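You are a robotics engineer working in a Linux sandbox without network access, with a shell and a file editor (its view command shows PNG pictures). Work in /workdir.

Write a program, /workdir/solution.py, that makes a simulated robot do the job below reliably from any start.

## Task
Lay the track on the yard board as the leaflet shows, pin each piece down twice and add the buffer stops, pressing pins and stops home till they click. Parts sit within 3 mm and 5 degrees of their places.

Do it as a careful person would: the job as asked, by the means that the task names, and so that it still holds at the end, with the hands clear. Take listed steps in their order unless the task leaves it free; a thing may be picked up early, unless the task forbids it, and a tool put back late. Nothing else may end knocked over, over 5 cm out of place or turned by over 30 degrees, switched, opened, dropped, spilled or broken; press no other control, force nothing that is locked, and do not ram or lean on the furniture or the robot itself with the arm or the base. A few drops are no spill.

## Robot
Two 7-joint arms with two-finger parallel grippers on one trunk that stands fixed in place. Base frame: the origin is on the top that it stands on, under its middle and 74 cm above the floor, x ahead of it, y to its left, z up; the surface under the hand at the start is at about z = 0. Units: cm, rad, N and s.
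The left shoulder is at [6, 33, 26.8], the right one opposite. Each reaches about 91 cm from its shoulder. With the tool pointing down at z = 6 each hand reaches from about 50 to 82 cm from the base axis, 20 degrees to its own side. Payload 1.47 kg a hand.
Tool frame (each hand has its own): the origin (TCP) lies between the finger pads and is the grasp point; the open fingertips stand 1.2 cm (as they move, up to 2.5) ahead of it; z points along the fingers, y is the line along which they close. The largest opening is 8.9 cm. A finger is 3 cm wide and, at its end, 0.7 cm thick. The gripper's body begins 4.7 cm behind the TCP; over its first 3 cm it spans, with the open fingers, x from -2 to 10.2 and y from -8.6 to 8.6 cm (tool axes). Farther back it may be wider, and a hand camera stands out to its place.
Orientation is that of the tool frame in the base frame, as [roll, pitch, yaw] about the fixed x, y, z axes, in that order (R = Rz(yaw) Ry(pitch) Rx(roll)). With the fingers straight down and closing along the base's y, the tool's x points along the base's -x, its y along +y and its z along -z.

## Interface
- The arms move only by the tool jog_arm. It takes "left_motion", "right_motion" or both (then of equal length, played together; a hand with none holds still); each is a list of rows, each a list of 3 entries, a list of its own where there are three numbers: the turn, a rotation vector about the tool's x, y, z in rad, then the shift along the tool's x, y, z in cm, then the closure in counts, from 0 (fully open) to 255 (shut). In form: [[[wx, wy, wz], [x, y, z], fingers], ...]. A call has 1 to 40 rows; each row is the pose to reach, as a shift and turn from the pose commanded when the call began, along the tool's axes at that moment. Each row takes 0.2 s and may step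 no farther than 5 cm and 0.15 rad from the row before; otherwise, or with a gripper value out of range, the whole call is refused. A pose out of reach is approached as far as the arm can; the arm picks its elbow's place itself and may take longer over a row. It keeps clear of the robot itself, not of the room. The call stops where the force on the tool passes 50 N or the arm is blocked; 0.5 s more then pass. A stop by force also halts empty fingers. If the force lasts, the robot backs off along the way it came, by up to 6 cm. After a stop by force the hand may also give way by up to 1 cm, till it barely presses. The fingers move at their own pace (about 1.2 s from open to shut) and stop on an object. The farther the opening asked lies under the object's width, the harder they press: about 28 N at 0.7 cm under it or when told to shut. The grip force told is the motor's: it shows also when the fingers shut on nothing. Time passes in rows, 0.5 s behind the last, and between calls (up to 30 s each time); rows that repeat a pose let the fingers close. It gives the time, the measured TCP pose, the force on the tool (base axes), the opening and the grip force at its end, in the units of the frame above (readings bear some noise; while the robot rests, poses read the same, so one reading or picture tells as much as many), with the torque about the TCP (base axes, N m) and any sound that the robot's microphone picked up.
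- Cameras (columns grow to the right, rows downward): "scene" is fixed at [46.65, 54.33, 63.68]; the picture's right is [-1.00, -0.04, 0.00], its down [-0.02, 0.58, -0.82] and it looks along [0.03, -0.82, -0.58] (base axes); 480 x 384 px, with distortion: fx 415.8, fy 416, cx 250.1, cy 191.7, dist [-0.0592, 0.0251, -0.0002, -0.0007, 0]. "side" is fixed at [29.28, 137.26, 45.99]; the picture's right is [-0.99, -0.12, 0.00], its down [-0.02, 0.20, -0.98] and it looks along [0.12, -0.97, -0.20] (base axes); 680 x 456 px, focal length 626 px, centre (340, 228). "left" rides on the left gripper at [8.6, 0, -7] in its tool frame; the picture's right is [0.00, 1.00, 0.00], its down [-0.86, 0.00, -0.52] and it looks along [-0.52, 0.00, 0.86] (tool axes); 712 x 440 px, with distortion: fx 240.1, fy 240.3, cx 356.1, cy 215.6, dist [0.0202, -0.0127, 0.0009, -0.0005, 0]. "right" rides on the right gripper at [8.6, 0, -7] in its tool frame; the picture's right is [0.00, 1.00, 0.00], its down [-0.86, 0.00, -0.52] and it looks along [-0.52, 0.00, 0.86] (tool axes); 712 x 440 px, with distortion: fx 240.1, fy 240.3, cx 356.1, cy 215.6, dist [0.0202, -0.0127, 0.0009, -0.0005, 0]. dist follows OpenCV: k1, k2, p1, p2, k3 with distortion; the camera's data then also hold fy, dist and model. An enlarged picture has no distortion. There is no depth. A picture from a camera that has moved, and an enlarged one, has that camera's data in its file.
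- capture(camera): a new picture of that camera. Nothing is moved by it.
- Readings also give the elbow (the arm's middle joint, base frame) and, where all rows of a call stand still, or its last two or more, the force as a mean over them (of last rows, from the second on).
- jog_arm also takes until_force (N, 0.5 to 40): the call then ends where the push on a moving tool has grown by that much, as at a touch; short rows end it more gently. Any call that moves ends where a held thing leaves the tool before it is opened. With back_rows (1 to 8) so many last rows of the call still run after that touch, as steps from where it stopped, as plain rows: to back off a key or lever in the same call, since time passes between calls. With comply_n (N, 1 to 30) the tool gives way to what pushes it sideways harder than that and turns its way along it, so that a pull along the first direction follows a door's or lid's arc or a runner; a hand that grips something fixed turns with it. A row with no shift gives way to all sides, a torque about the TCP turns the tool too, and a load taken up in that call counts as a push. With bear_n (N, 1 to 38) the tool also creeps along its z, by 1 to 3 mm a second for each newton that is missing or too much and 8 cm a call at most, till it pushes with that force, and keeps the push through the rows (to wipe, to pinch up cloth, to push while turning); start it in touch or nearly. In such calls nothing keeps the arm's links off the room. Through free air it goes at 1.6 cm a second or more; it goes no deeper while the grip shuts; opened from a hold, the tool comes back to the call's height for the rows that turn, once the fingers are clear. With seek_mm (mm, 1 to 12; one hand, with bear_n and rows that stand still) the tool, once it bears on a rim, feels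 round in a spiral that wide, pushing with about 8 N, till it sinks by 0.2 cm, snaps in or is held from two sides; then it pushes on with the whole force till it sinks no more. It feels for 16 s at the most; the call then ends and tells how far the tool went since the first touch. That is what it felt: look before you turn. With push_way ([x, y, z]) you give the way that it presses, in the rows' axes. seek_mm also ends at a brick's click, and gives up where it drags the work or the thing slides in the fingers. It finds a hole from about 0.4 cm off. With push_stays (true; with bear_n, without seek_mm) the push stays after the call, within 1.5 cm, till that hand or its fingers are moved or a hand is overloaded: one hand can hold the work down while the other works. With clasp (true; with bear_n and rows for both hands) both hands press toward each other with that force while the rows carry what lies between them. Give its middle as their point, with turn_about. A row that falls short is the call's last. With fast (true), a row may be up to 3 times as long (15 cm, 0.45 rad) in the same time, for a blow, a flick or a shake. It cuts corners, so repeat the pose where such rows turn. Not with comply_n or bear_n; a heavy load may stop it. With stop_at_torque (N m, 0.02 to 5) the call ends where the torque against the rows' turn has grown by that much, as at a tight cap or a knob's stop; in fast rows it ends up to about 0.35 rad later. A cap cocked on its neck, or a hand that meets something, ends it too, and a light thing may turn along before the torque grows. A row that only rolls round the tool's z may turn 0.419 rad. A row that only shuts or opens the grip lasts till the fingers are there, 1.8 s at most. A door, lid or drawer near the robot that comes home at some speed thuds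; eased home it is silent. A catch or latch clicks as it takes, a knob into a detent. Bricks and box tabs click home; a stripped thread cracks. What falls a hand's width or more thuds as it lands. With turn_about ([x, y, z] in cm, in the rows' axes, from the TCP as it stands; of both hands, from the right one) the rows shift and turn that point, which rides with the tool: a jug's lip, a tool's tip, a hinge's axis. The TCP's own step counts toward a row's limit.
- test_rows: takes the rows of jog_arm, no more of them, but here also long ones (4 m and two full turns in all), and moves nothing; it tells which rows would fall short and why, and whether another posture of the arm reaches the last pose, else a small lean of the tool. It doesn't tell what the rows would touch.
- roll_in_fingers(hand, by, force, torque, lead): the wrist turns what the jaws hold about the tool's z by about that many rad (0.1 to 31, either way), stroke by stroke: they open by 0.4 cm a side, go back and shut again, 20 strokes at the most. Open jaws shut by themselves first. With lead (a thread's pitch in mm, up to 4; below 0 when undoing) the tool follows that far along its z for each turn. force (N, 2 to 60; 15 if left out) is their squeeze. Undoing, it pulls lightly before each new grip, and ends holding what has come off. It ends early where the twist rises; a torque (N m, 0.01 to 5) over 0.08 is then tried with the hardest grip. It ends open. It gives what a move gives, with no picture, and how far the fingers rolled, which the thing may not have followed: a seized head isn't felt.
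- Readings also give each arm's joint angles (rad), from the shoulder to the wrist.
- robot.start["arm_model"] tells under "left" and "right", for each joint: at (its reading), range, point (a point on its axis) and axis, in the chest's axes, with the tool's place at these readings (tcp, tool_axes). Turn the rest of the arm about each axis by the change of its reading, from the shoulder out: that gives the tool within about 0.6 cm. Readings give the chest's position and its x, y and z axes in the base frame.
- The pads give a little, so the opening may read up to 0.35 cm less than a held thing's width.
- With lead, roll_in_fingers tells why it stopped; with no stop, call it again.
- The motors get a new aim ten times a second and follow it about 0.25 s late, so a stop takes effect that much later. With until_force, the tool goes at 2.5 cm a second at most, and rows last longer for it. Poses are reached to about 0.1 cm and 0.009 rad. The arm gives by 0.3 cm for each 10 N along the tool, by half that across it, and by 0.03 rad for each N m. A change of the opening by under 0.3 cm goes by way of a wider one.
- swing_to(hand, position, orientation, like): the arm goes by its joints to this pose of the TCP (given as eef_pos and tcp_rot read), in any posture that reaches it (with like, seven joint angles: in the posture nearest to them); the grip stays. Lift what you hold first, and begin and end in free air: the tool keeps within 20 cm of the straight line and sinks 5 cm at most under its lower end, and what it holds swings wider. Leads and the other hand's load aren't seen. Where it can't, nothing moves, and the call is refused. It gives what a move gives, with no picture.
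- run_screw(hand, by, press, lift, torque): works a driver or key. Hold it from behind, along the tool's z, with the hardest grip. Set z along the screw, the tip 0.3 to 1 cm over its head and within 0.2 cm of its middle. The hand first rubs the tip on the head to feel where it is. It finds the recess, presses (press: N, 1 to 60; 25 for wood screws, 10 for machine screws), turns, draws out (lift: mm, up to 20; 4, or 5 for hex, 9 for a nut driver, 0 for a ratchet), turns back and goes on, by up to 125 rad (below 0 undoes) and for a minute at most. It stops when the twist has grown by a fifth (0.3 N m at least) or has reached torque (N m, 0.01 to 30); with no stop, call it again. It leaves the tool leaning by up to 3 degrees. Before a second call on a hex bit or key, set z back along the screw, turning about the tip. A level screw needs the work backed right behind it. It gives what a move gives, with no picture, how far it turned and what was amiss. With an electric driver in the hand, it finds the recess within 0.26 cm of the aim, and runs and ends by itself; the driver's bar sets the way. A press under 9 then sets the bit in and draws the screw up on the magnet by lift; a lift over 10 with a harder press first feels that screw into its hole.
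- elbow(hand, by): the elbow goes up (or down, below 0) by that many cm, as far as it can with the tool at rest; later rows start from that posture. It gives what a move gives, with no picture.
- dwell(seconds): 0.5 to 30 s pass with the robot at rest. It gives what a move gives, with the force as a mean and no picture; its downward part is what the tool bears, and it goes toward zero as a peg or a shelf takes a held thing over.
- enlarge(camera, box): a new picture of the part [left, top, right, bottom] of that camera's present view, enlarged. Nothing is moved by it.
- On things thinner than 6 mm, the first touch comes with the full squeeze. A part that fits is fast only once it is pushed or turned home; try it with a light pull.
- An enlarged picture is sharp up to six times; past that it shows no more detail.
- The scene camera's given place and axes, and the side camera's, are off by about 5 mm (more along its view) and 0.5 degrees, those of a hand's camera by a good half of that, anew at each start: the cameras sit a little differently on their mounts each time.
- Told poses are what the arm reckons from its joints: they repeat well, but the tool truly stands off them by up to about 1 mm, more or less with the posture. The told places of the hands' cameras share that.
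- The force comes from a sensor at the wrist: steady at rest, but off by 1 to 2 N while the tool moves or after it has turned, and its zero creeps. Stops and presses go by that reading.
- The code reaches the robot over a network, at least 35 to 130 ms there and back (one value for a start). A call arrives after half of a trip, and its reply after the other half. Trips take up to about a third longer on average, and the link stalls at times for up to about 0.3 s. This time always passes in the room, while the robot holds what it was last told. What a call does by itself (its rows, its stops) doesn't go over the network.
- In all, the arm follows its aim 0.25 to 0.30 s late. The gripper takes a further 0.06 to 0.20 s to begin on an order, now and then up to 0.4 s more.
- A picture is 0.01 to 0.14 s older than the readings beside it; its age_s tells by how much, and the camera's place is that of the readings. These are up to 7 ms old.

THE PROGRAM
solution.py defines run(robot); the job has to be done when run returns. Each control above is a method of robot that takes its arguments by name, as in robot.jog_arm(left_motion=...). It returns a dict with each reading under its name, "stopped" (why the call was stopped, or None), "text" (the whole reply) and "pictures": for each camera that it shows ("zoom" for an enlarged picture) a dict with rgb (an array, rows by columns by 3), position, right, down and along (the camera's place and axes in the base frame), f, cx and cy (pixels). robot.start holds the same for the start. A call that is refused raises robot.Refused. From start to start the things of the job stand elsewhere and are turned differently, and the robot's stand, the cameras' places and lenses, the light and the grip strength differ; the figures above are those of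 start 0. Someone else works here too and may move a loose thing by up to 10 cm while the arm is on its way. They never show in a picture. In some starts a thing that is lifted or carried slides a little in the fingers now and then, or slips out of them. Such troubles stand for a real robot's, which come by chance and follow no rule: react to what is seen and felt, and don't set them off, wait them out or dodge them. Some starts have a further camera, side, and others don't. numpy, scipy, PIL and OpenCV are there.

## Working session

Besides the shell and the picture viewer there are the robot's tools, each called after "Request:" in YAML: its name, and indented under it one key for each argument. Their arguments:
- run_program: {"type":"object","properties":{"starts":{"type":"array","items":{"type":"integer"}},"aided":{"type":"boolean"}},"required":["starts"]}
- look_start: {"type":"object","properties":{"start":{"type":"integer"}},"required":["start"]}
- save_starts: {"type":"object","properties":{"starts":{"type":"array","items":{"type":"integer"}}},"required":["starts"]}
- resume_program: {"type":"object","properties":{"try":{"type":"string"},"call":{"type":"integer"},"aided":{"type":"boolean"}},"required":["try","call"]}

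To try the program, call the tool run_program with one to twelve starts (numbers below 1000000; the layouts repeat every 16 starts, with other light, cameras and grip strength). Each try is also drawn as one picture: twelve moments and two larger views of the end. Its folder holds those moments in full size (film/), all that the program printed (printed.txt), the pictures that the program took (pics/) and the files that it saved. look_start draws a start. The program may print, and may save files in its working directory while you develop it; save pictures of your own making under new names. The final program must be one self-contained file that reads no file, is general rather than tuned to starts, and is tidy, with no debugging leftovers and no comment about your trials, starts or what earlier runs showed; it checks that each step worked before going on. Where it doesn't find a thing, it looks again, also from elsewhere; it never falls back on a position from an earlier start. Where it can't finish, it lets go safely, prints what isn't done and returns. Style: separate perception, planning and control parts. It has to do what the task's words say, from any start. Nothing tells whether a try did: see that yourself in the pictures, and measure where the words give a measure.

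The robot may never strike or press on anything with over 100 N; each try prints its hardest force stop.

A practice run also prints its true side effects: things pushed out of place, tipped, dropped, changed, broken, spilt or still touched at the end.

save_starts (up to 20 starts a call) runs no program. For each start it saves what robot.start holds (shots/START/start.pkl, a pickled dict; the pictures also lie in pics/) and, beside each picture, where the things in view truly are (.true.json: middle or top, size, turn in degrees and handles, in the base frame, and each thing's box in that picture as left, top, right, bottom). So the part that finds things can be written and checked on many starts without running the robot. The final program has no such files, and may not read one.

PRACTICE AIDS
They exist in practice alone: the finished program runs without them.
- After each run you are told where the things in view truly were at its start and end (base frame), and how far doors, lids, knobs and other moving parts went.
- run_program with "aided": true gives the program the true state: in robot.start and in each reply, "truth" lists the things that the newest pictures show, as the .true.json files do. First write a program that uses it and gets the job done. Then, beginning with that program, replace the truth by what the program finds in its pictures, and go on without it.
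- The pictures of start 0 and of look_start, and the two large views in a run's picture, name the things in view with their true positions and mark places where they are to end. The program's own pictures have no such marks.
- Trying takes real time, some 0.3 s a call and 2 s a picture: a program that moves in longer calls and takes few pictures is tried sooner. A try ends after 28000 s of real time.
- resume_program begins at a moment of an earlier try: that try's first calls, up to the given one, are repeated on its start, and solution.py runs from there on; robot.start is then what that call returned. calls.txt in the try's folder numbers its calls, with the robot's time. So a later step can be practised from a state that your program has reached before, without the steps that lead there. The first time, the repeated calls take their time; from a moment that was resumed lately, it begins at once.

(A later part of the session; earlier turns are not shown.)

```bash
cd /workdir && cat src/d0_kin.py src/d2_grasp.py
```

```text
# ======================================================================================
# Planning
# ======================================================================================

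class ArmModel:
    """Forward and inverse kinematics of one arm, for many postures at once."""

    def __init__(self, start, side):
        model = start["arm_model"][side]
        chest = pose(start["chest position"], np.array(start["chest axes"]).T)
        self.side = side
        self.zero = np.array(model["at"])
        self.low, self.high = np.array(model["range"]).T
        self.points = apply(chest, model["point"])
        self.axes = unit(np.array(model["axis"]) @ chest[:3, :3].T)
        tool_axes = Rotation.from_euler("xyz", start[side + "_tcp_rot"]).as_matrix()
        self.tool = pose(start[side + "_eef_pos"], tool_axes)
        self.skews = np.array([np.cross(np.eye(3), axis) for axis in self.axes])
        self.shoulder = self.points[0]

    def forward(self, postures):
        """Tool poses, and each joint's point and axis, for an array of postures."""
        change = np.atleast_2d(postures) - self.zero
        count = len(change)
        R, t = np.tile(np.eye(3), (count, 1, 1)), np.zeros((count, 3))
        points, axes = np.empty((count, 7, 3)), np.empty((count, 7, 3))
        for j, skew in enumerate(self.skews):
            points[:, j] = R @ self.points[j] + t
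            axes[:, j] = R @ self.axes[j]
            angle = change[:, j, None, None]
            R = R @ (np.eye(3) + np.sin(angle) * skew + (1 - np.cos(angle)) * (skew @ skew))
            t = points[:, j] - R @ self.points[j]
        tools = np.tile(np.eye(4), (count, 1, 1))
        tools[:, :3, :3] = R @ self.tool[:3, :3]
        tools[:, :3, 3] = R @ self.tool[:3, 3] + t
        return tools, points, axes

    def jacobian(self, postures):
        """Tool poses and Jacobians; lengths count in units of 30 cm so that they weigh like angles."""
        tools, points, axes = self.forward(postures)
        linear = np.cross(axes, tools[:, None, :3, 3] - points) / 30
        return tools, np.concatenate([linear, axes], axis=2).transpose(0, 2, 1)

    def solve(self, targets, seeds, rounds=40):
        """Postures for the target poses, each found from its seed, and which of them get there."""
        q = np.array(seeds, float)
        targets = np.broadcast_to(targets, (len(q), 4, 4))
        busy = np.arange(len(q))
        for _ in range(rounds):
            tools, J = self.jacobian(q[busy])
            error = np.hstack([(targets[busy, :3, 3] - tools[:, :3, 3]) / 30,
                               rotvec(targets[busy, :3, :3] @ tools[:, :3, :3].transpose(0, 2, 1))])
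            far = norm(error) > 1e-3
            busy, J, error = busy[far], J[far], error[far]
            if not len(busy):
                break
            Jt = J.transpose(0, 2, 1)
            step = (Jt @ np.linalg.solve(J @ Jt + 0.002 * np.eye(6), error[..., None]))[..., 0]
            step *= np.minimum(1, 0.5 / np.maximum(np.abs(step).max(axis=1, keepdims=True), 1e-9))
            moved = q[busy] + step
            moved[:, 6] = (moved[:, 6] + np.pi) % (2 * np.pi) - np.pi
            moved[:, :6] = np.clip(moved[:, :6], self.low[:6], self.high[:6])
            q[busy] = moved
        reached = self.margin(q) >= 0
        reached[busy] = False
        return q, reached

    def seeds(self, target):
        """Postures from which to search: elbow upright or leaning either way, wrist plain or turned."""
        wrist = backed(target, 24)[:3, 3]
        sense = np.sign(self.axes[0][2])
        facing = bearing(np.cross(self.axes[1], EZ))
        swivel = self.zero[0] + sense * (bearing(wrist - self.shoulder) - facing)
        swivel = (swivel + np.pi) % (2 * np.pi) - np.pi
        return np.array([[swivel - lean, -0.2, lean, 2.0, twist, 1.3, 0.0]
                         for lean, twist in ((0, 0), (0, -1.3), (0, 1.3), (-0.7, 0), (0.7, 0), (-1.3, 0), (1.3, 0))])

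    def margin(self, postures):
        return np.minimum(postures - self.low, self.high - postures).min(axis=-1)

    def pressing_way(self, posture):
        """Where to aim, for each cm down, so that the yielding joints push straight down and not aside."""
        linear = self.jacobian(posture)[1][0, :3]
        give = linear @ linear[2]
        return -np.r_[np.clip(0.6 * give[:2] / give[2], -0.5, 0.5), 1]

    def dexterity(self, postures):
        return np.linalg.svd(self.jacobian(postures)[1], compute_uv=False)[:, -1]


class Relief:
    """The heights of the things on the table, as a map."""

    CELL = 0.1

    def __init__(self, bench, boxes):
        self.to_map = inv(bench @ pose((-70, -45, 0)))
        heights = np.zeros((750, 1500), np.float32)
        for points in sorted((box.corners() for box in boxes), key=lambda points: points[:, 2].max()):
            cells = np.round(apply(self.to_map, points)[:, :2] / self.CELL).astype(np.int32)
            cv2.fillConvexPoly(heights, cv2.convexHull(cells), float(points[:, 2].max()))
        self.maps = {0: heights}

    def at(self, points, margin=0.0):
        """The greatest height within that margin of each point."""
        if margin not in self.maps:
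            self.maps[margin] = ndimage.maximum_filter(self.maps[0], 2 * round(margin / self.CELL) + 1)
        cells = np.round(apply(self.to_map, points)[..., :2] / self.CELL).astype(int)
        cells = np.clip(cells, 0, np.array(self.maps[0].shape[::-1]) - 1)
        return self.maps[margin][cells[..., 1], cells[..., 0]]


Grasp = collections.namedtuple("Grasp", "name tool width opening cost")


def grasps_at(name, tips, axes, width, cost):
    """Grasps with the middle of the shut fingertips at that point, from a roomy and from a narrow opening."""
    tool = backed(pose(tips, axes), fingertip(width))
    return [Grasp(name, tool, width, width + room, cost + extra) for room, extra in ((1.4, 0), (0.7, 1))]


def needle_grasps(pin):
    """Ways to hold a lying pin by its needle, with the head standing out on the side away from the camera."""
    axis = pin.frame[:3, 2]
    if not -0.3 < axis[2] < 0.75:
        return []
    axes = axes_from(axis[2] * axis - EZ, axis)
    return [grasp for depth, cost in ((0.48, 0), (0.33, 1.5)) for gap in (0.2, 0.5) for grasp in grasps_at(
        "needle", pin.middle + axes @ (HEAD_HALF + gap + FINGER_HALF, 0, depth), axes, 0.14, cost + 3 * (gap - 0.2))]


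def top_grasps(pin):
    """Ways to hold a pin that stands on its needle just as it is pushed home."""
    axis = pin.frame[:3, 2]
    if axis[2] > -0.9:
        return []
    return [grasp for yaw in compass(12) for grasp in grasps_at(
        "top", pin.middle + HEAD_GRIP * axis, axes_from(axis, heading(yaw)), 2 * HEAD_RADIUS, 0)]


def pinches(pin, axes):
    """Grasps with these tool axes that get a bite on both sides of a pin's head and keep off its needle."""
    def cover(points):
        return np.minimum(FINGER_HALF - 0.1 - np.abs(points[:, 0] - offset), depth - points[:, 2]).max(initial=-1)

    to_tool = pin.frame[:3, :3].T @ axes
    head, needle = np.vstack(HEAD_SOLIDS) @ to_tool, np.outer(np.linspace(HEAD_HALF, NEEDLE_END, 16), to_tool[2])
    half, slant = head[:, 1].max(), np.arcsin(min(abs(to_tool[2, 1]), 1))
    sides, needle = [head[side * head[:, 1] > half - 0.03] for side in (1, -1)], needle[np.abs(needle[:, 1]) > half + 0.05]
    grasps = []
    for depth, offset in itertools.product((0.45, 0.28, 0.1, -0.05, -0.17), np.arange(-7, 8) * 0.25):
        bite = min(0.6, *map(cover, sides))
        if bite > 0.12 and cover(needle) < -0.16:
            cost = 14 * (0.6 - bite) + 1.2 * offset ** 2 + 5 * np.sin(2 * slant)
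            grasps += grasps_at("move", pin.middle + axes @ (offset, 0, depth), axes, 2 * half, cost)
    return grasps


def head_grasps(pin, relief):
    """Ways to lift a pin by its head: for each way to point the tool, the best one that has room."""
    chosen = []
    for yaw, tilt in itertools.product(bearing(pin.frame[:3, 2]) + compass(16), (0, 20, -20, 40, -35)):
        best, least = [], np.inf
        for grasp in sorted(pinches(pin, pointing_down(yaw, tilt * DEG)), key=lambda grasp: grasp.cost):
            cost = grasp.cost + tightness(grasp, relief) if grasp.cost < least else np.inf
            if cost < least:
                best, least = [grasp._replace(cost=grasp.cost + abs(tilt) / 15)], cost
        chosen += best
    return chosen


def stop_grasps(stop):
    """Ways to hold a stop: across its width with the beam toward the camera to fit it, or anyhow to move it."""
    grasps, axes = [], stop.frame[:3, :3]
    if axes[2, 2] > 0.999:
        for tilt, offset, height in itertools.product((0, 15, -15), (0, 0.6, -0.6), (1.0, 1.5)):
            tips = apply(stop.frame, (offset, 0, height + FINGER_HALF * np.sin(abs(tilt) * DEG)))
            cost = abs(tilt) / 10 + abs(offset) + 3 * (height - 1)
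            grasps += grasps_at("fit", tips, axes @ pointing_down(np.pi, tilt * DEG), STOP_WIDTH, cost)
    middle = apply(stop.frame, 1.45 * EZ)
    for closing, width, extra in ((axes[:, 1], STOP_WIDTH, 0), (axes[:, 0], 2.5, 3)):
        if abs(closing[2]) < 0.6:
            for side, tilt, offset, depth in itertools.product((-1, 1), (0, 25, 45, -25), (0, 0.8, -0.8), (0.5, 0, -0.4)):
                tool = axes_from(closing[2] * closing - EZ, side * np.cross(EZ, closing)) @ rot(tilt * DEG * EY)
                still_off = angle_between(setting_way(stop.moved(inv(pose(axes=tool)))), -axes[:, 2] @ tool)
                cost = 8 + extra + abs(tilt) / 25 + abs(offset) - 3 * depth + 6 * still_off
                grasps += grasps_at("move", middle + tool @ (offset, 0, depth), tool, width, cost)
    return grasps


def piece_grasps(piece):
    """Ways to hold a track piece by its ballast, or if need be by its rails, so that the camera sees both rings."""
    bend, grasps = ROADS[piece.kind][0], []
    best, lengths = (4.0, (4.0, 4.6, 5.2)) if piece.kind == "point" else (8.4, np.arange(3.4, 13.5))
    holds = [("fit", TRACK_WIDTH, 0.38, tilt, (tilt / 9) ** 2) for tilt in (0, 7, 14, 21, 28)]
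    holds += [("rails", RAILS_WIDTH, 0.82, 0, 14)]
    for length, back, (name, width, height, tilt, cost) in itertools.product(lengths, (0, np.pi), holds):
        share = length / PIECE_LENGTH
        extra = (length + FINGER_HALF) ** 2 / (2 * CURVE_RADIUS) if piece.kind == "point" else 0.0
        tips = road(bend, share, extra / 2) + (height + FINGER_HALF * np.sin(tilt * DEG)) * EZ
        axes = piece.frame[:3, :3] @ pointing_down(bend * CURVE_ANGLE * share + back, tilt * DEG)
        for grasp in grasps_at(name, apply(piece.frame, tips), axes, width + extra, cost + 0.25 * abs(length - best)):
            sight = apply(inv(grasp.tool) @ piece.frame, rings_of(piece.kind)) - CAMERA_PLACE
            angles = np.arctan2(-sight[:, 0], sight[:, 2])
            if -6.5 * DEG < angles.min() and angles.max() < 65 * DEG:
                grasps.append(grasp)
    return grasps


def alike(grasp, other):
    """Whether two grasps are of one sort and close along much the same line."""
    return other is not None and grasp.name == other.name and abs(grasp.tool[:3, 1] @ other.tool[:3, 1]) > 0.95


@functools.lru_cache
def finger_undersides(width, opening):
    """Points under all that the fingers sweep as they shut from that opening, in the tool frame."""
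    tip, points = max(fingertip(width), fingertip(opening)), []
    for half, thickness, back in ((FINGER_HALF - 0.05, 0.72, 0), (1.1, 1.45, 1.0), (1.6, 2.2, 3.6)):
        points += [(x, side * y, tip - back) for x in np.linspace(-half, half, 13) for side in (-1, 1)
                   for y in np.linspace(width / 2, opening / 2 + thickness, 6)]
    return np.array(points + [(x, side * (opening / 2 + y), tip - back) for x in (-FINGER_HALF, FINGER_HALF)
                              for side in (-1, 1) for y in (0, 0.7) for back in np.arange(0.4, 3, 0.4)])


def hand_is_clear(relief, tool, opening):
    """Whether the gripper's body and camera stay over the things on the table."""
    spheres = hand_spheres(opening)
    spheres = spheres[spheres[:, 2] < -3]
    centres = apply(tool, spheres[:, :3])
    return np.all(centres[:, 2] - spheres[:, 3] > relief.at(centres, 2.0) + 0.3)


def tightness(grasp, relief):
    """A cost that grows as the room for the hand shrinks; infinite where there is none."""
    points, cost = apply(grasp.tool, finger_undersides(grasp.width, grasp.opening)), np.inf
    for margin, price in ((0, 7), (0.1, 3), (0.3, 0.7), (0.6, 0)):
        if np.any(points[:, 2] < relief.at(points, margin) + 0.04):
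            break
        cost = price
    return cost if np.isfinite(cost) and hand_is_clear(relief, grasp.tool, grasp.opening) else np.inf


def places_of(goal):
    """The frames in which a part fills its place; a straight may lie either way round."""
    return [goal.frame] + [goal.frame @ flat_pose(PIECE_LENGTH, 0, 0, np.pi)] * (goal.kind == "straight")


def neighbours(part, others, gap):
    """Those of the others that come within that gap of the part, the nearest first."""
    gaps = [distance_to(part.boxes(), other.corners()).min() for other in others]
    return [others[k] for k in np.argsort(gaps) if gaps[k] < gap and others[k] is not part]


def lowest_point(tool, opening, load=None):
    """The height of the lowest point of the fingers and their load."""
    points = corners((-FINGER_HALF, -opening / 2 - 0.7, 0), (FINGER_HALF, opening / 2 + 0.7, fingertip(opening)))
    if load is not None:
        shape = np.vstack([*HEAD_SOLIDS, NEEDLE_END * EZ])
        points = np.vstack([points, apply(load.frame, shape) if load.kind == "pin" else load.corners()])
    return apply(tool, points)[:, 2].min()


def approach(tool, opening, load=None):
    """The way down to this pose, from the height at which the hand is carried about."""
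    return [raised(tool, max(1.5, CARRY_HEIGHT - lowest_point(tool, opening, load))), tool]


def pinning_chains(load, ring):
    """Ways to bring a held pin's needle to a ring: each begins with the camera straight over it."""
    upright = axes_from(load.frame[:3, 2] + 2 * EZ, EX).T
    tip, chains = apply(load.frame, NEEDLE_END * EZ), []
    for yaw in compass(12):
        axes = pointing_down(yaw) @ upright
        over, tool = approach(pose(ring - axes @ tip, axes), 2 * HEAD_RADIUS, load)
        chains.append([pose(-CAMERA_PLACE[0] * heading(yaw)) @ over, over, tool])
    return chains


def hands_fit(hold, grasp):
    """Whether one hand can come down to the grasp while the other, shut, stays in the holding pose."""
    still, moving = hand_spheres(0), hand_spheres(grasp.opening)
    centres = np.array([apply(tool, moving[:, :3]) for tool in approach(grasp.tool, grasp.opening)])
    return (norm(centres[:, :, None] - apply(hold, still[:, :3])) - moving[:, 3:] - still[:, 3]).min() > 0.8


def setting_way(load):
    """The direction in the tool frame that should point down as the load is set on the table."""
    axis = load.frame[:3, 2]
    if load.kind != "pin":
        down = -axis
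    else:
        down = -EX if abs(axis[2]) > 0.85 else unit(EZ - axis[2] * axis)
    lean = min(angle_between(down, EZ), (50 if down[0] < 0 else 30) * DEG)
    return np.cos(lean) * EZ + np.sin(lean) * unit(down * (1, 1, 0))


def lying(pin):
    """The pin as it lies once it has tipped over."""
    return Part("pin", pin_pose(pin.middle, heading(bearing(pin.frame[:3, 2]))))


def free_spots(scene, relief, size, shoulders):
    """Flat, empty spots of that radius on the table or the tray, the best for both arms first."""
    spots = apply(scene.bench, grid_points((28, 13), 1.0) + (32, -9, 0))
    levels = Relief(scene.bench, scene.fixtures()).at(spots)
    rim = relief.at(spots[:, None] + 0.7 * size * np.array([heading(angle) for angle in compass(12)]))
    good = (relief.at(spots, size) < levels + 0.01) & (rim.min(axis=1) > levels - 0.01) & (np.abs(levels - BOARD_TOP) > 0.01)
    spots[:, 2] = levels
    cost = sum(0.2 * np.maximum(0, np.abs(norm((spots - shoulder)[:, :2]) - 48) - 14) for shoulder in shoulders)
    cost += 0.3 * np.maximum(0, 20 - norm(spots)) + 0.5 * levels + 0.04 * np.abs(apply(inv(scene.bench), spots)[:, 1] + 8)
    chosen = []
    for spot in spots[good][np.argsort(cost[good])]:
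        if all(norm(spot - other) > 4 for other in chosen):
            chosen.append(spot)
    return chosen[:5]


def setting_poses(load, opening, spots, relief):
    """Tool poses that set the load down on one of the spots, and their costs."""
    down, poses, costs = setting_way(load), [], []
    middle = apply(load.frame, 1.2 * EZ) if load.kind == "pin" else load.middle
    for (rank, spot), yaw in itertools.product(enumerate(spots), compass(12)):
        axes = pointing_down(yaw) @ axes_from(down, EX).T
        tool = pose(spot - axes @ middle, axes)
        tool = raised(tool, spot[2] + 0.05 - lowest_point(tool, opening, load))
        if hand_is_clear(relief, tool, opening + 1.5):
            poses.append(tool)
            costs.append(0.5 * rank)
    return poses, costs


def taking_poses(pin, giver):
    """For the hand that takes a pin from the other: two poses to look from, the way in, and the grasp."""
    grasp = backed(pose(apply(pin, HEAD_GRIP * EZ), axes_from(pin[:3, 2], giver[:3, 2])), fingertip(2 * HEAD_RADIUS))
    return [grasp @ pose((2.5, side, -6.5)) for side in (-6.5, 6.5)] + [backed(grasp, 2.2), grasp]


def offering_poses(load, bench):
    """Poses, low over the middle of the table, in which the left hand holds a pin's head out to the right one."""
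    poses, costs = [], []
    for along, aside, yaw in itertools.product((14, 20, 26, 32, 38, 44), (-6, -12), (0, 20, -20, 40, -40)):
        axes = pointing_down((90 + yaw) * DEG, -41 * DEG)
        poses.append(pose(apply(bench, (along, aside, CARRY_HEIGHT + 2.4)) - axes @ load.middle, axes))
        costs.append(abs(along - 38) / 15 + abs(aside) / 20 + abs(yaw) / 60)
    return poses, costs


def holding_poses(scene, relief, pin):
    """Poses in which shut fingers, leaning away from a pin in the cork, hold its tray down; and their costs.

    A pose costs the more, the harder it must press so that the pull does not tip the tray over one of its edges.
    """
    on_cork = grid_points(CORK_HALF - 1.3, 1.9) + CORK_TOP * EZ
    on_tray = [(x, -7.6, TRAY_TOP) for x in (-10, -7.8, 0, 7.8)] + [(-14.25, y, BATTEN_TOP) for y in (-3, 0.5)]
    edges, pulled = np.array(TRAY_BLOCKS[0])[:, :2], apply(inv(scene.tray), pin.middle)[:2]
    poses, costs = [], []
    for place in np.vstack([on_cork, on_tray]):
        spot = apply(scene.tray, place)
        away = (spot - pin.middle) * (1, 1, 0)
        if 5.5 < norm(away) < 14 and relief.at(spot, 2.0) < spot[2] + 0.1:
            for yaw, tilt in itertools.product(bearing(-away) + np.arange(-90, 91, 30) * DEG, (42, 52)):
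                axes = pointing_down(yaw, tilt * DEG)
                tool = pose(spot - axes @ (-FINGER_HALF, 0, fingertip(0)), axes)
                if heading(yaw) @ EY < 0.2 and hand_is_clear(relief, tool, 0):
                    poses.append(tool)
                    costs.append(8 * np.max((edges - pulled) / (edges - place[:2])))
    return poses, np.array(costs)


def search_offsets(first, spacing):
    """Where to try next round a spot that was missed: along the first direction, then all round."""
    angles = bearing(first) + np.array([0, 180, 60, 240, 120, 300]) * DEG
    return [np.zeros(3)] + [spacing * heading(angle) for angle in angles] + [side * 2 * spacing * unit(first) for side in (1, -1)]
```

```bash
cd /workdir && cat src/e0_hand.py src/e1_scout.py
```

```text
# ======================================================================================
# Control
# ======================================================================================

class Link:
    """The line to the robot, which keeps the newest readings and counts the clicks that it hears."""

    def __init__(self, robot):
        self.robot = robot
        self.readings = dict(robot.start)
        self.clicks = 0

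    def call(self, name, **arguments):
        try:
            reply = getattr(self.robot, name)(**arguments)
        except self.robot.Refused as refusal:
            raise Refusal(f"{name} was refused: {refusal}") from None
        self.readings.update(reply)
        heard = " ".join(line for line in reply["text"].splitlines() if line.startswith("heard"))
        self.clicks += "snap" in heard or "click" in heard
        return reply


class Hand:
    """One arm with its gripper and its camera."""

    def __init__(self, link, side):
        start = link.robot.start
        self.link, self.side, self.other = link, side, None
        self.load, self.held_width = None, 0.0
        self.planner = Planner(ArmModel(start, side))
        self.lens = View(start["pictures"][side])
        self.mount, self.reading_offsets = TOLD_MOUNT, []
        self.aim = self.tool
        self.asked_opening = self.opening

    def reading(self, name):
        return np.array(self.link.readings[f"{self.side}_{name}"], float)

    @property
    def tool(self):
        return pose(self.reading("eef_pos"), Rotation.from_euler("xyz", self.reading("tcp_rot")).as_matrix())

    @property
    def posture(self):
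        return self.reading("joint angles")

    @property
    def opening(self):
        return float(self.reading("grip_width"))

    @property
    def force(self):
        return self.reading("force")

    @property
    def is_free(self):
        return self.load is None

    def spheres(self):
        centres, radii = arm_spheres(self.planner.model, self.posture, self.opening)
        return centres[0], radii

    def look(self, point=None, radius=None):
        """A view with the arm at rest: the whole picture, or enlarged to show that radius round a point."""
        for _ in range(3):
            before, picture = self.tool, self.picture(point, radius)
            self.refresh_pose(camera_frame(picture) @ inv(TOLD_MOUNT))
            if pose_gap(before, self.tool)[0] < 0.15:
                break
        return View(picture, self.tool, self.mount, self.opening)

    def picture(self, point, radius):
        if point is None:
            return self.link.call("capture", camera=self.side)["pictures"][self.side]
        lens = self.lens
        lens.frame = self.tool @ self.mount
        size = np.array([lens.width, lens.height])
        half = size * np.clip(radius * lens.scale(point) / lens.height, 1 / 12, 0.49)
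        middle = np.clip(lens.project(point), half, size - half)
        box = [int(round(edge)) for edge in (*(middle - half), *(middle + half))]
        return self.link.call("enlarge", camera=self.side, box=box)["pictures"]["zoom"]

    def refresh_pose(self, told):
        """Take the tool's pose from a picture's data, which are newer than the readings but have their own zero."""
        self.reading_offsets.append(self.tool[:3, 3] - told[:3, 3])
        self.link.readings[f"{self.side}_eef_pos"] = told[:3, 3] + np.median(self.reading_offsets, axis=0)
        self.link.readings[f"{self.side}_tcp_rot"] = Rotation.from_matrix(told[:3, :3]).as_euler("xyz")

    def move(self, *targets, step=3.0, wait=0, **options):
        """Go through the poses in straight lines, step cm a row, and stand still for wait more rows."""
        counts = int(round(255 * np.clip(1 - self.asked_opening / FULL_OPENING, 0, 1)))
        rows, last = [], self.aim
        for target in targets or [self.aim]:
            length, angle = pose_gap(last, target)
            count = int(max(1, np.ceil(length / step), np.ceil(angle / 0.12)))
            change = inv(last) @ target
            for share in np.arange(1, count + 1) / count:
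                row = inv(self.aim) @ last @ pose(share * change[:3, 3], rot(share * rotvec(change[:3, :3])))
                rows.append([rotvec(row[:3, :3]).tolist(), row[:3, 3].tolist(), counts])
            last = target
        reply = self.link.call("jog_arm", **{self.side + "_motion": rows + rows[-1:] * wait}, **options)
        fell_short = "out of reach" in reply["text"]
        self.aim = self.tool if reply["stopped"] or fell_short else last
        self.check_grip()
        if fell_short or (reply["stopped"] and not options):
            raise Trouble(f"the {self.side} hand did not get there: {reply['stopped'] or 'out of reach'}")
        return reply

    def grip(self, opening):
        self.asked_opening = opening
        self.move(wait=1)
        return self.opening

    def settle(self, *targets):
        """Go through the poses, and at the last take out what the joints' play leaves over."""
        if pose_gap(self.aim, targets[-1])[0] > 0.01:
            self.move(*targets)
        points = [fingertip(self.opening) * EZ] if self.load is None else self.load.corners()
        for _ in range(2):
            error = inv(self.tool) @ targets[-1]
            if norm((apply(error, points) - points) * (1, 1, 0.5)).max() < 0.07:
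                break
            self.move(self.aim @ nudge(0.8 * np.r_[error[:3, 3], rotvec(error[:3, :3])]))

    def shift(self, *offsets, **options):
        """Move by these offsets from the present aim, one after the other."""
        return self.move(*(pose(offset) @ self.aim for offset in offsets), **options)

    def lower(self, depth, step=0.2, force=4.0):
        """Go down that far or until the hand meets something, and tell whether it did."""
        return bool(self.shift(-depth * EZ, step=max(step, depth / 38), until_force=force)["stopped"])

    def press(self, force):
        """Push straight down until that force is met, then let up; tell how far the tool sank."""
        top = self.tool[2, 3]
        self.shift((1.5 + force / 6) * self.planner.model.pressing_way(self.posture), step=0.25, until_force=force)
        return top - self.tool[2, 3]

    def bear_down(self, force):
        """Push down with that force, and keep it up until the hand is moved."""
        way = unit(self.planner.model.pressing_way(self.posture)) @ self.aim[:3, :3]
        self.move(wait=11, bear_n=force, push_way=way.tolist(), push_stays=True)

    def rise(self):
        """Go straight up until the fingers and what they hold are over everything on the table."""
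        height = CARRY_HEIGHT - lowest_point(self.aim, self.opening, self.load)
        if height > 0.2:
            self.shift(min(height, 1.5) * EZ / 2, min(height, 1.5) * EZ, height * EZ, step=1.6)

    def check_grip(self):
        """Make sure that the fingers still hold their load."""
        if self.load is not None and self.opening < max(0.5 * self.held_width, self.held_width - 0.95):
            lost, self.load = self.load.moved(self.tool), None
            with contextlib.suppress(Trouble):
                self.grip(self.held_width + 1.5)
            raise Trouble(f"the {self.side} hand lost the {lost.kind}", lost.middle)

    def take(self, part, grasp):
        """Shut the fingers on a part, which they centre between them; its pose is then kept in the tool frame."""
        width = self.grip(0)
        if abs(width - grasp.width) > (0.55 * grasp.width if grasp.name in ("needle", "move") else 0.45):
            self.grip(max(grasp.opening, width + 0.5))
            raise Trouble(f"the {self.side} hand missed the {part.kind}")
        error = inv(self.tool) @ grasp.tool
        kept = nudge(np.r_[error[:3, 3] * (1, 0, 1), rotvec(error[:3, :3]) * EY])
        self.load, self.held_width = part.moved(kept @ inv(grasp.tool)), width

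    def let_go(self, room=1.2):
        """Open the fingers, and return the part as it was left."""
        part, self.load = self.load.moved(self.tool), None
        self.grip(self.opening + room)
        return part

    def strains(self, chains, opening=None):
        """How hard each chain of poses is for the arm; infinite where it cannot follow it."""
        strains = np.full(len(chains), np.inf)
        for strain, number, _ in self.planner.options(chains, self.posture, opening or self.opening)[::-1]:
            strains[number] = strain
        return strains

    def efforts(self, grasps, relief):
        """What each grasp would cost this hand in all; infinite where it has no room or no reach."""
        efforts = np.array([grasp.cost + tightness(grasp, relief) for grasp in grasps], float)
        fit = np.flatnonzero(np.isfinite(efforts))
        if len(fit):
            efforts[fit] += self.strains([approach(grasps[k].tool, grasps[k].opening) for k in fit], grasps[0].opening)
        return efforts

    def travel(self, chains, costs=None, may_ask_room=True):
        """Swing to the first pose of the best of these chains of poses, and return that chain's number."""
        options = self.planner.options(chains, self.posture, self.opening)
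        if costs is not None:
            options = sorted((one for one in options if np.isfinite(costs[one[1]])), key=lambda one: one[0] + costs[one[1]])
        load = None if self.load is None else self.load.corners()
        for tries in (2, 12):
            other = self.other.spheres()
            for _, number, goal in options[:tries]:
                if self.planner.clearance(goal, self.opening, other)[0] > 0.3:
                    route = self.planner.route(self.posture, goal, self.opening, other, load)
                    if route and self.follow(route):
                        return number
            if options and may_ask_room and self.other.is_free:
                self.other.make_room()
        raise Trouble(f"the {self.side} arm finds no clear way")

    def follow(self, route):
        """Swing through these postures, and tell whether the robot accepted them all."""
        with contextlib.suppress(Refusal):
            for posture in route:
                self.swing(posture)
            return True
        return False

    def make_room(self):
        """Go to this arm's own side, out of the other one's way."""
        place = self.planner.model.shoulder * (1, 1, 0) + ((32, 2, 20) if self.side == "left" else (48, -14, 20))
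        if norm(self.tool[:3, 3] - place) > 1:
            self.travel([[pose(place, pointing_down(yaw))] for yaw in compass(8)], may_ask_room=False)

    def claim(self, point, radius):
        """Have the other arm leave the space over that spot."""
        centres, radii = self.other.spheres()
        if self.other.is_free and (norm((centres - point)[:, :2]) - radii)[4:].min() < radius:
            self.other.make_room()

    def swing(self, posture):
        target = self.planner.model.forward(posture)[0][0]
        reply = self.link.call("swing_to", hand=self.side, position=target[:3, 3].tolist(), like=posture.tolist(),
                               orientation=Rotation.from_matrix(target[:3, :3]).as_euler("xyz").tolist())
        self.aim = self.tool if reply["stopped"] else target
        self.check_grip()
        if reply["stopped"]:
            raise Trouble(f"the {self.side} arm's swing ended early: {reply['stopped']}")


# Rows along the table in which to search: the distance from the board's middle, the radius of each
# sight, and the side (along, aside) to look from.
SEARCH_ROWS = [(-23, 13, (0, -1)), (-12, 14, (0, 0)), (2, 13, (0, 0)), (-23, 13, (0, 1)), (-8, 13, (0, -1)),
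               (-20, 13, (1, 0)), (-20, 13, (-1, 0)), (-5, 13, (1, 0)), (-5, 13, (-1, 0))]


class Scout:
    """Takes the hands' cameras where they are needed, and keeps the scene up to date."""

    def __init__(self, left, right):
        self.left, self.right = left, right
        self.scene = Scene()

    def get_bearings(self, pictures):
        """Find the board and the cameras' true places, then look over the table until the whole kit has shown."""
        def all_there():
            return not collections.Counter(step.kind for step in STEPS) - collections.Counter(part.kind for part in scene.loose)

        scene = self.scene
        self.spot_board(pictures)
        self.calibrate(self.left)
        self.left.make_room()
        self.calibrate(self.right)
        self.measure_board()
        for along in (-32, -6, 20, 46):
            with contextlib.suppress(Trouble):
                self.observe(Sight(apply(scene.bench, (along, -13, 1)), 20, bearing(scene.bench[:3, 0])))
        self.search(all_there, SEARCH_ROWS[:3])
        scene.note_beds()

    def set_board(self, board, bench):
        self.scene.board = board
        self.scene.bench = board if board[:3, 0] @ bench[:3, 0] > 0 else board @ turn(np.pi * EZ)
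        self.left.planner.room = self.right.planner.room = ROBOT_STAND + room_behind(self.scene.bench)

    def spot_board(self, pictures):
        """Find the board roughly in the first pictures; failing that, turn the hands' cameras and look again."""
        hands = self.left, self.right
        views = [View(pictures["scene"])] + [View(pictures[hand.side], hand.tool, hand.mount, hand.opening) for hand in hands]
        for twist in (-0.5, 1.0, -0.5, None):
            board, score = max((match_board(view, 45 * EX, 80, 0.4, compass(144)) for view in views), key=lambda one: one[1])
            if score > 0.42:
                return self.set_board(board, bench_frame(views, board))
            for hand in hands if twist else ():
                hand.move(raised(hand.aim, 2) @ turn(twist * EZ))
                views.append(hand.look())
        raise Trouble("the yard board is not to be seen")

    def measure_board(self):
        scene = self.scene
        for aside, radius in ((0, 19), (-5, 22), (2, 16)):
            sight = Sight(apply(scene.bench, (0, aside, BOARD_TOP)), radius, bearing(scene.bench[:3, 0]))
            board = find_board(self.stereo([self.right], sight), scene.board)
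            if board is not None:
                return self.set_board(board, scene.bench)
        raise Trouble("the holes in the yard board are not to be seen")

    def calibrate(self, hand):
        """Find how the hand's camera sits on its mount, from the fingers against a plain background."""
        bench, twists = self.scene.bench, np.array([0, 20, -20, 45, -45]) * DEG
        for along, aside in ((16, -46), (24, -36), (14, -26), (30, -48), (18, -12), (36, -20)):
            place = apply(bench, (along, aside, 22))
            with contextlib.suppress(Trouble):
                hand.travel([[pose(place, pointing_down(bearing(-bench[:3, 1]) + twist, 22 * DEG))] for twist in twists],
                            3 * np.abs(twists))
                views = []
                for opening in (2.0, FULL_OPENING):
                    hand.grip(opening)
                    views.append(hand.look(apply(hand.tool, 1.5 * EZ), 1.8 + 0.35 * opening))
                hand.mount = mount_from_fingers(views, hand.mount)
                break
        hand.grip(3.0)

    def stereo(self, hands, sight, nearby=()):
        """Two views that give the sight, by whichever of the hands gets there best."""
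        best = (np.inf,)
        for lean in np.array([0, 20, 35]) * DEG:
            for rank, hand in enumerate(hands):
                if best[0] > 2 + 5 * lean + 2 * rank:
                    pairs, costs = stereo_choices(sight, hand.mount, hand.planner.room, nearby, lean)
                    cost = np.min(hand.strains(pairs) + costs, initial=np.inf) + 2 * rank
                    best = min(best, (cost, hand, pairs, costs), key=lambda choice: choice[0])
        if not np.isfinite(best[0]):
            raise Trouble("no camera gets a view of that spot")
        _, hand, pairs, costs = best
        hand.claim(sight.point, sight.radius + 14)
        second = pairs[hand.travel(pairs, costs)][1]
        first_view = hand.look(sight.point, sight.radius)
        hand.move(second, step=4.5)
        return first_view, hand.look(sight.point, sight.radius)

    def observe(self, sight, hand=None, without=None):
        """Take in the sight, with that hand if it can, and return the loose parts that show."""
        hand = hand or self.right
        nearby = [box for box in self.scene.boxes(without) if 0 < box.distance(sight.point) < 5 and sight.radius < 8]
        views = self.stereo([one for one in (hand, hand.other) if one.is_free], sight, nearby)
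        return self.scene.update(views, sight.point, sight.radius)

    def inspect(self, part, hand=None):
        """The part as it shows from close by. If it is gone, its surroundings are looked over."""
        if part.kind in ROADS:
            sight = Sight(part.middle, 10, bearing(part.frame[:3, 0]))
        elif part.kind == "stop" and part.frame[2, 2] < 0.7:
            sight = Sight(part.middle, 5, bearing(part.frame[:3, 1]), unit(part.frame[:3, 2] * (1, 1, 0)))
        else:
            sight = Sight(part.middle, 5)
        seen = [one for one in self.observe(sight, hand, part) if one.kind == part.kind]
        nearest = min(seen, key=lambda one: norm(one.middle - part.middle), default=None)
        if nearest is not None and norm(nearest.middle - part.middle) < 2.5:
            return nearest
        self.scene.forget(part)
        raise Trouble(f"the {part.kind} is not where it was", part.middle)

    def measure_place(self, step):
        """Find from close by where the holes or the socket of that step are; covered ones count as they were known."""
        scene, is_piece = self.scene, step in PIECES
        marks = apply(step.frame, rings_of(step.kind) * (1, 1, 0) if is_piece else [PEG_LENGTH * EZ])
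        guesses = apply(scene.board, marks)
        radius, across = (10, bearing(scene.goal(step).frame[:3, 0])) if is_piece else (6, None)
        views = self.stereo([self.right, self.left], Sight(guesses.mean(axis=0), radius, across))
        scene.update(views, guesses.mean(axis=0), radius)
        seen = [find_in_both(views, find_hole if is_piece else find_socket, guess) for guess in guesses]
        if all(place is not None for place in seen):
            board = flat_fit(marks, seen, 0) if is_piece else pose((seen[0] - guesses[0]) * (1, 1, 0)) @ scene.board
            scene.measured.update({one: board for one in [step] + (pins_of(step) if is_piece else [])})

    def search(self, is_found, rows):
        """Look at unclear things and along these rows, until is_found() holds."""
        scene = self.scene
        for aside, radius, (x, y) in rows:
            across, side = bearing(scene.bench[:3, abs(x)]), scene.bench[:3, :3] @ (x, y, 0)
            sights = [Sight(point, 5, across, side) for point in scene.doubts[:4]]
            sights += [Sight(apply(scene.bench, (along, aside, 1)), radius, across, side) for along in (20, 38, 56, 2, -16, -34)]
            for sight in sights:
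                if is_found():
                    return
                with contextlib.suppress(Trouble):
                    self.observe(sight)

    def find(self, kind):
        """The loose parts of that kind; if none is known, the table is searched until one shows."""
        def known():
            return [part for part in self.scene.loose if part.kind == kind]

        self.search(known, SEARCH_ROWS)
        if not known():
            raise Trouble(f"no loose {kind} is to be seen")
        return known()
```

```bash
cd /workdir && cat src/e2_handle.py src/f_job.py
```

```text
Way = collections.namedtuple("Way", "cost part hand grasps efforts")


class Handler:
    """Picks up loose parts, passes them from hand to hand and sets them down."""

    def __init__(self, scout):
        self.scout, self.scene, self.left, self.right = scout, scout.scene, scout.left, scout.right
        self.tried, self.used_spots = [], []

    def relief(self, without=None):
        return Relief(self.scene.bench, self.scene.boxes(without))

    def failures(self, part):
        """The grasps that have failed where this part lies; None stands for a time when there was none to try."""
        return [grasp for place, grasp in self.tried if norm(place - part.middle) < 1.5]

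    def plan(self, part, grasps, hands, goal=None):
        """The cheapest way for one of the hands to take the part, and to bring it to the goal if there is one."""
        relief, failures, ways = self.relief(part), self.failures(part), []
        for hand in hands:
            efforts = hand.efforts(grasps, relief) + [6 * sum(alike(grasp, one) for one in failures) for grasp in grasps]
            if goal is not None:
                efforts += np.min([hand.efforts([grasp._replace(tool=place @ inv(part.frame) @ grasp.tool, cost=0,
                                                                opening=grasp.width + 0.7) for grasp in grasps], relief)
                                   for place in places_of(goal)], axis=0)
            best = [k for k in np.argsort(efforts)[:24] if np.isfinite(efforts[k])]
            ways.append(Way(efforts.min(initial=np.inf), part, hand, [grasps[k] for k in best], efforts[best]))
        return min(ways, key=lambda way: way.cost)

    def pick(self, way):
        """Go to a part and take it by the best grasp that the arm finds a way to."""
        self.tried.append((way.part.middle, way.grasps[0]))
        way.hand.claim(way.part.middle, 14)
        best = way.hand.travel([approach(grasp.tool, grasp.opening) for grasp in way.grasps], way.efforts)
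        self.tried.pop()
        self.grasp(way.hand, way.part, way.grasps[best])

    def grasp(self, hand, part, grasp):
        """From straight over the grasp, take hold of the part and lift it."""
        self.tried.append((part.middle, grasp))
        hand.asked_opening = grasp.opening
        depth = max(part.corners()[:, 2].max() + 0.4 - lowest_point(grasp.tool, grasp.opening), 0.5)
        if hand.lower(hand.aim[2, 3] - grasp.tool[2, 3] - depth, step=0.5, force=6):
            raise Trouble(f"something is in the way over the {part.kind}", part.middle)
        hand.settle(raised(grasp.tool, depth))
        if not shows(hand.look(part.middle, 12 if part.kind in ROADS else 3.5), part, screens=self.scene.boxes(part)):
            raise Trouble(f"the {part.kind} has been moved", part.middle)
        if hand.lower(depth):
            hand.shift(0.06 * EZ)
            if hand.tool[2, 3] > grasp.tool[2, 3] + 0.35:
                raise Trouble(f"the fingers do not get down round the {part.kind}")
        hand.take(part, grasp)
        self.scene.forget(part)
        hand.rise()
        self.tried = [(place, tried) for place, tried in self.tried if norm(place - part.middle) >= 1.5]

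    def setting_choices(self, hand):
        """Tool poses at which to set the load down, with costs: a track piece near its place, others on a free spot."""
        scene, relief, load = self.scene, self.relief(), hand.load
        if load.kind in ROADS:
            goal = scene.goal(next(step for step in scene.open_steps() if step.kind == load.kind))
            return [pose(1.5 * goal.frame[:3, 0]) @ place @ inv(load.frame) for place in places_of(goal)], None
        shoulders = [one.planner.model.shoulder for one in (self.left, self.right)]
        spots = free_spots(scene, relief, 3.8, shoulders) or free_spots(scene, relief, 2.6, shoulders)
        tools, costs = setting_poses(load, hand.opening, spots, relief)
        parts = [load.moved(tool) for tool in tools]
        costs = np.add(costs, [3 * sum(norm(part.middle - spot) < 2 for spot in self.used_spots[-3:]) for part in parts])
        if load.kind == "pin":
            grasps = [needle_grasps(lying(part))[0] for part in parts]
            costs += np.minimum(self.left.strains([approach(grasp.tool, grasp.opening) for grasp in grasps]), 20)
        return tools, costs

    def put_down(self, hand):
        tools, costs = self.setting_choices(hand)
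        tool = tools[hand.travel([approach(tool, hand.opening, hand.load) for tool in tools], costs)]
        if not hand.lower(hand.aim[2, 3] - tool[2, 3] - 1, step=0.4):
            hand.lower(1.05, step=0.12, force=3)
        part = hand.let_go()
        self.scene.loose.append(lying(part) if part.kind == "pin" else part)
        self.used_spots.append(part.middle)
        hand.rise()

    def move_aside(self, part, may_clear=True):
        """Bring a small part to a free spot; if it is hemmed in, move a neighbour of it instead."""
        grasps = head_grasps(part, self.relief(part)) if part.kind == "pin" else stop_grasps(part)
        way = self.plan(part, grasps, [self.left, self.right])
        if way.grasps:
            self.pick(way)
            self.put_down(way.hand)
        elif may_clear:
            self.clear_round(part, 3.5)
        else:
            self.tried.append((part.middle, None))
            raise Trouble(f"the fingers find no room at the {part.kind}")

    def clear_round(self, part, gap):
        """Move aside one of the small parts that lie within that gap of this one."""
        near = neighbours(part, self.scene.small_parts(), gap)
        blocker = min(near, key=lambda other: len(self.failures(other)), default=None)
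        if blocker is None:
            self.tried.append((part.middle, None))
            raise Trouble(f"no hand can get at the {part.kind}")
        self.move_aside(self.scout.inspect(blocker), may_clear=False)

    def plan_pin(self, pin):
        """The way to take a pin without setting it down again; it has no grasps if there is none."""
        if top_grasps(pin):
            way = self.plan(pin, top_grasps(pin), [self.right])
            return way._replace(cost=way.cost + 8)
        way = self.plan(pin, needle_grasps(pin), [self.left])
        return way if way.cost < 13 else way._replace(cost=20 + 3 * len(self.failures(pin)), grasps=[])

    def fetch_pin(self, pins):
        """Work toward having one of the pins in the right hand, needle down; an awkward one is first laid out."""
        easiest = min(map(self.plan_pin, pins), key=lambda way: way.cost)
        way = self.plan_pin(self.scout.inspect(easiest.part, easiest.hand))
        if not way.grasps:
            self.move_aside(way.part)
        elif way.hand is self.left:
            self.pick(way)
            self.hand_over()
        elif self.scene.in_cork(way.part):
            self.pull_from_cork(way)
        else:
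            self.pick(way)

    def hand_over(self):
        """Pass the pin that the left hand holds by its needle to the right hand, which takes it by its head."""
        left, right = self.left, self.right
        offers, costs = offering_poses(left.load, self.scene.bench)
        right.asked_opening = 2 * HEAD_RADIUS + 1.6
        costs = costs + right.strains([taking_poses(offer @ left.load.frame, offer) for offer in offers])
        left.travel([[offer] for offer in offers], costs)
        pin = left.load.moved(left.tool)
        poses = taking_poses(pin.frame, left.tool)
        right.travel([poses])
        first_view = right.look(pin.middle, 3)
        right.move(poses[1], step=4.5)
        pin = find_held_pin([first_view, right.look(pin.middle, 3)], pin)
        way_in, tool = taking_poses(pin.frame, left.tool)[2:]
        try:
            right.settle(backed(way_in, 2), way_in)
            if right.shift(tool[:3, 3] - way_in[:3, 3], step=0.35, until_force=4)["stopped"]:
                raise Trouble("the right hand meets something as it takes the pin")
            right.take(pin, Grasp("top", tool, 2 * HEAD_RADIUS, right.asked_opening, 0))
            left.let_go(1.8)
        finally:
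            right.move(backed(right.aim, 5), step=1.5)
        left.make_room()

    def pull_from_cork(self, way):
        """Draw a pin out of the cork with the right hand while the left one holds the tray down."""
        left, right = self.left, self.right
        holds, costs = holding_poses(self.scene, self.relief(), way.part)
        chains = [[backed(raised(hold, 2), 7), raised(hold, 2), hold] for hold in holds]
        clashes = np.array([[0 if hands_fit(hold, grasp) else np.inf for hold in holds] for grasp in way.grasps])
        left.make_room()
        left.grip(0)
        right.grip(way.grasps[0].opening)
        best = right.travel([approach(grasp.tool, grasp.opening) for grasp in way.grasps],
                            way.efforts + (clashes + costs + left.strains(chains)).min(axis=1))
        chain = chains[left.travel(chains, costs + clashes[best], may_ask_room=False)]
        try:
            left.move(chain[1], step=1.5)
            if not left.lower(2.6) or left.tool[2, 3] > chain[2][2, 3] + 0.5:
                raise Trouble("the left hand does not find the tray", way.part.middle)
            left.bear_down(18)
            self.grasp(right, way.part, way.grasps[best])
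        finally:
            left.move(chain[1], chain[0], step=1.5)
        left.make_room()


# ======================================================================================
# The job
# ======================================================================================

FEELING_FORCE, PRESSING_FORCE = 12, 22
TRIES_PER_STEP = 12
SETBACKS = (Trouble, ValueError, IndexError, cv2.error)


class Job:
    """Works through the leaflet's steps, and repeats each until it is seen or heard to be done."""

    def __init__(self, robot):
        self.link = Link(robot)
        self.left, self.right = Hand(self.link, "left"), Hand(self.link, "right")
        self.left.other, self.right.other = self.right, self.left
        self.scout = Scout(self.left, self.right)
        self.handler, self.scene = Handler(self.scout), self.scout.scene
        self.tries = collections.Counter()

    def work(self):
        self.scout.get_bearings(self.link.robot.start["pictures"])
        while self.scene.open_steps():
            step = self.scene.open_steps()[0]
            self.tries[step] += 1
            if self.tries[step] > TRIES_PER_STEP:
                raise Trouble(f"the {step.kind} does not go into its place")
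            try:
                self.attempt(step)
                if not self.scene.open_steps():
                    self.review()
            except SETBACKS as setback:
                self.recover(getattr(setback, "spot", None))

    def attempt(self, step):
        {"pin": self.pin_down, "stop": self.add_stop}.get(step.kind, self.lay_piece)(step)

    def recover(self, spot=None):
        """After a setback: get both hands up and empty, and look over the spot where things may have changed."""
        for hand in (self.right, self.left):
            with contextlib.suppress(*SETBACKS):
                hand.rise()
        for hand in (self.right, self.left):
            with contextlib.suppress(*SETBACKS):
                if hand.load is not None:
                    self.handler.put_down(hand)
            with contextlib.suppress(*SETBACKS):
                hand.rise()
        if spot is not None:
            with contextlib.suppress(*SETBACKS):
                self.scout.observe(Sight(spot * (1, 1, 0) + EZ, 15, bearing(self.scene.bench[:3, 0])))

    def review(self):
        """Look over the finished board; a step that no longer shows as done is opened again."""
        for along in (-18, 0, 18):
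            self.scout.observe(Sight(apply(self.scene.board, (along, 0, 3)), 11, bearing(self.scene.board[:3, 0])))

    def stand_clear(self):
        self.recover()
        for hand in (self.left, self.right):
            with contextlib.suppress(*SETBACKS):
                hand.make_room()

    def lay_piece(self, step):
        scene, hand = self.scene, self.right
        self.scout.measure_place(step)
        goal = scene.goal(step)
        if neighbours(goal, scene.small_parts(), 0.5):
            return self.handler.clear_round(goal, 0.5)
        piece = self.scout.inspect(min(self.scout.find(step.kind), key=lambda part: norm(part.middle - goal.middle)))
        if ring_error(piece, goal) > 0.2:
            way = self.handler.plan(piece, piece_grasps(piece), [hand], goal)
            if not way.grasps:
                hemmed_in = not self.handler.plan(piece, piece_grasps(piece), [hand]).grasps
                return self.handler.clear_round(piece if hemmed_in else goal, 3.5)
            self.handler.pick(way)
            piece = self.scout.inspect(self.set_piece(hand, goal))
        if ring_error(piece, goal) <= 0.2:
            scene.forget(piece)
            scene.done.append(step)

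    def set_piece(self, hand, goal):
        """Bring the held piece down between the shoulders of its road, end to end with the track before it."""
        places = places_of(goal)
        tools = [place @ inv(hand.load.frame) for place in places]
        relief = self.handler.relief()
        place = places[hand.travel([approach(tool, hand.opening, hand.load) for tool in tools],
                                   [min(tightness(Grasp("fit", tool, hand.opening, hand.opening + 0.7, 0), relief), 50)
                                    for tool in tools])]
        ahead = 0.25 * goal.frame[:3, 0]
        for height in (1.6, 0.45):
            held = hand.load.moved(hand.tool)
            views = [hand.look(ring, 2) for ring in apply(held.frame, rings_of(held.kind))]
            hand.load = find_held_piece(views, held).moved(inv(hand.tool))
            target = pose(ahead + height * EZ) @ place @ inv(hand.load.frame)
            over = raised(target, hand.aim[2, 3] - target[2, 3])
            if hand.move(over, target, step=0.35, until_force=5)["stopped"]:
                raise Trouble(f"the {goal.kind} meets something over its place")
        hand.settle(pose(-ahead) @ target)
        hand.lower(0.6, step=0.12)
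        piece = hand.let_go(0.8)
        self.scene.loose.append(piece)
        hand.rise()
        return piece

    def pin_down(self, step):
        """Put a pin into that hole. One that lies in the way is used first, and one that stands in it is pressed."""
        scene = self.scene
        goal = scene.goal(step)
        near = neighbours(goal, scene.small_parts(), 1.8)[:1]
        if near and near[0].kind != "pin":
            return self.handler.clear_round(goal, 1.8)
        if near and top_grasps(near[0]) and norm((near[0].middle - goal.middle)[:2]) < 0.4 and self.tries[step] % 3:
            self.press_home(goal, HEAD_HALF)
            scene.forget(near[0])
        else:
            self.handler.fetch_pin(near or self.scout.find("pin"))
            if self.right.load is None:
                return
            if not self.insert_pin(self.right, goal):
                self.press_home(goal, HEAD_HALF)
        scene.done.append(step)

    def insert_pin(self, hand, goal):
        """Feel the held pin through its ring into the hole, press it and let go; tell whether it clicked."""
        over_hole = apply(goal.frame, HEAD_HALF * EZ)
        chains = pinning_chains(hand.load, over_hole)
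        _, over, tool = chains[hand.travel(chains)]
        held = hand.load.moved(hand.tool)
        if abs(pin_slide(hand.look(held.middle, 2), held.frame)) > 0.2:
            raise Trouble("the pin has slid in the fingers")
        ring = find_ring(hand.look(over_hole, 1.6), over_hole, 0.45)
        if ring is None:
            raise Trouble("the ring is not over its hole", over_hole)
        way = [pose(ring - over_hole) @ over]
        for offset in search_offsets(tool[:3, 0], 0.27):
            hand.settle(*way, pose(ring - over_hole + offset + 0.4 * EZ) @ tool)
            if not hand.lower(0.4 + 0.6, step=0.14, force=3.5) or hand.tool[2, 3] < tool[2, 3] - 0.4:
                return self.push_in(hand, pose((ring - over_hole) / 2 + offset - RING_HEIGHT * EZ) @ tool, 0.2)
            way = [raised(hand.aim, 0.6)]
        raise Trouble("the needle does not find the ring")

    def push_in(self, hand, tool, spacing):
        """Press at spots round this pose, in which the load touches the board, until it sinks; then let go of it.

        Tells whether it clicked.
        """
        clicks = self.link.clicks
        for offset in search_offsets(tool[:3, 0], spacing):
            hand.move(pose(offset + 0.3 * EZ) @ tool)
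            hand.press(3)
            if hand.press(FEELING_FORCE) > 0.17 or self.link.clicks > clicks:
                if self.link.clicks == clicks:
                    hand.press(PRESSING_FORCE)
                hand.let_go()
                hand.rise()
                return self.link.clicks > clicks
            hand.shift(0.4 * EZ)
        raise Trouble(f"the {hand.load.kind} does not find its hole")

    def press_home(self, goal, top):
        """Press on a pin or a stop that stands in its place with shut fingertips, until it sits."""
        hand = self.right
        spot = goal.middle + top * EZ
        tools = [backed(pose(spot, pointing_down(yaw)), fingertip(0)) for yaw in compass(8)]
        hand.claim(spot, 14)
        hand.grip(0)
        tool = tools[hand.travel([approach(raised(tool, 0.7), 0) for tool in tools])]
        clicks = self.link.clicks
        hand.lower(hand.aim[2, 3] - tool[2, 3] + 0.2, step=0.15)
        hand.press(PRESSING_FORCE)
        seated = self.link.clicks > clicks or abs(hand.tool[2, 3] - tool[2, 3]) < 0.2
        hand.rise()
        if not seated:
            raise Trouble(f"the {goal.kind} does not go home", spot)

    def add_stop(self, step):
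        scene, handler, hands = self.scene, self.handler, [self.right, self.left]
        self.scout.measure_place(step)
        goal = scene.goal(step)

        def plan(stop):
            return handler.plan(stop, [grasp for grasp in stop_grasps(stop) if grasp.name == "fit"], hands, goal)

        if neighbours(goal, scene.loose, 0.5):
            return handler.clear_round(goal, 0.5)
        easiest = min(map(plan, self.scout.find("stop")), key=lambda way: way.cost)
        way = plan(self.scout.inspect(easiest.part, easiest.hand))
        if not way.grasps:
            return handler.move_aside(way.part)
        handler.pick(way)
        hand = way.hand
        tool = raised(goal.frame, PEG_LENGTH) @ inv(hand.load.frame)
        hand.claim(goal.middle, 14)
        hand.travel([approach(tool, hand.opening, hand.load)])
        held = hand.load.moved(hand.tool)
        if not shows(hand.look(held.middle, 3), held, 0.65):
            raise Trouble("the stop has slid in the fingers")
        if hand.lower(hand.aim[2, 3] - tool[2, 3] - 0.7, step=0.4, force=5):
            raise Trouble("the stop meets something over its socket")
        if not self.push_in(hand, tool, 0.25):
            self.press_home(goal, 0.35)
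        scene.done.append(step)


def run(robot):
    job = Job(robot)
    try:
        job.work()
    except SETBACKS as setback:
        print("Giving up:", setback)
    job.stand_clear()
    left_over = collections.Counter(step.kind for step in job.scene.open_steps())
    print("Not done: " + ", ".join(f"{count} x {kind}" for kind, count in left_over.items()) if left_over else "Done.")
```

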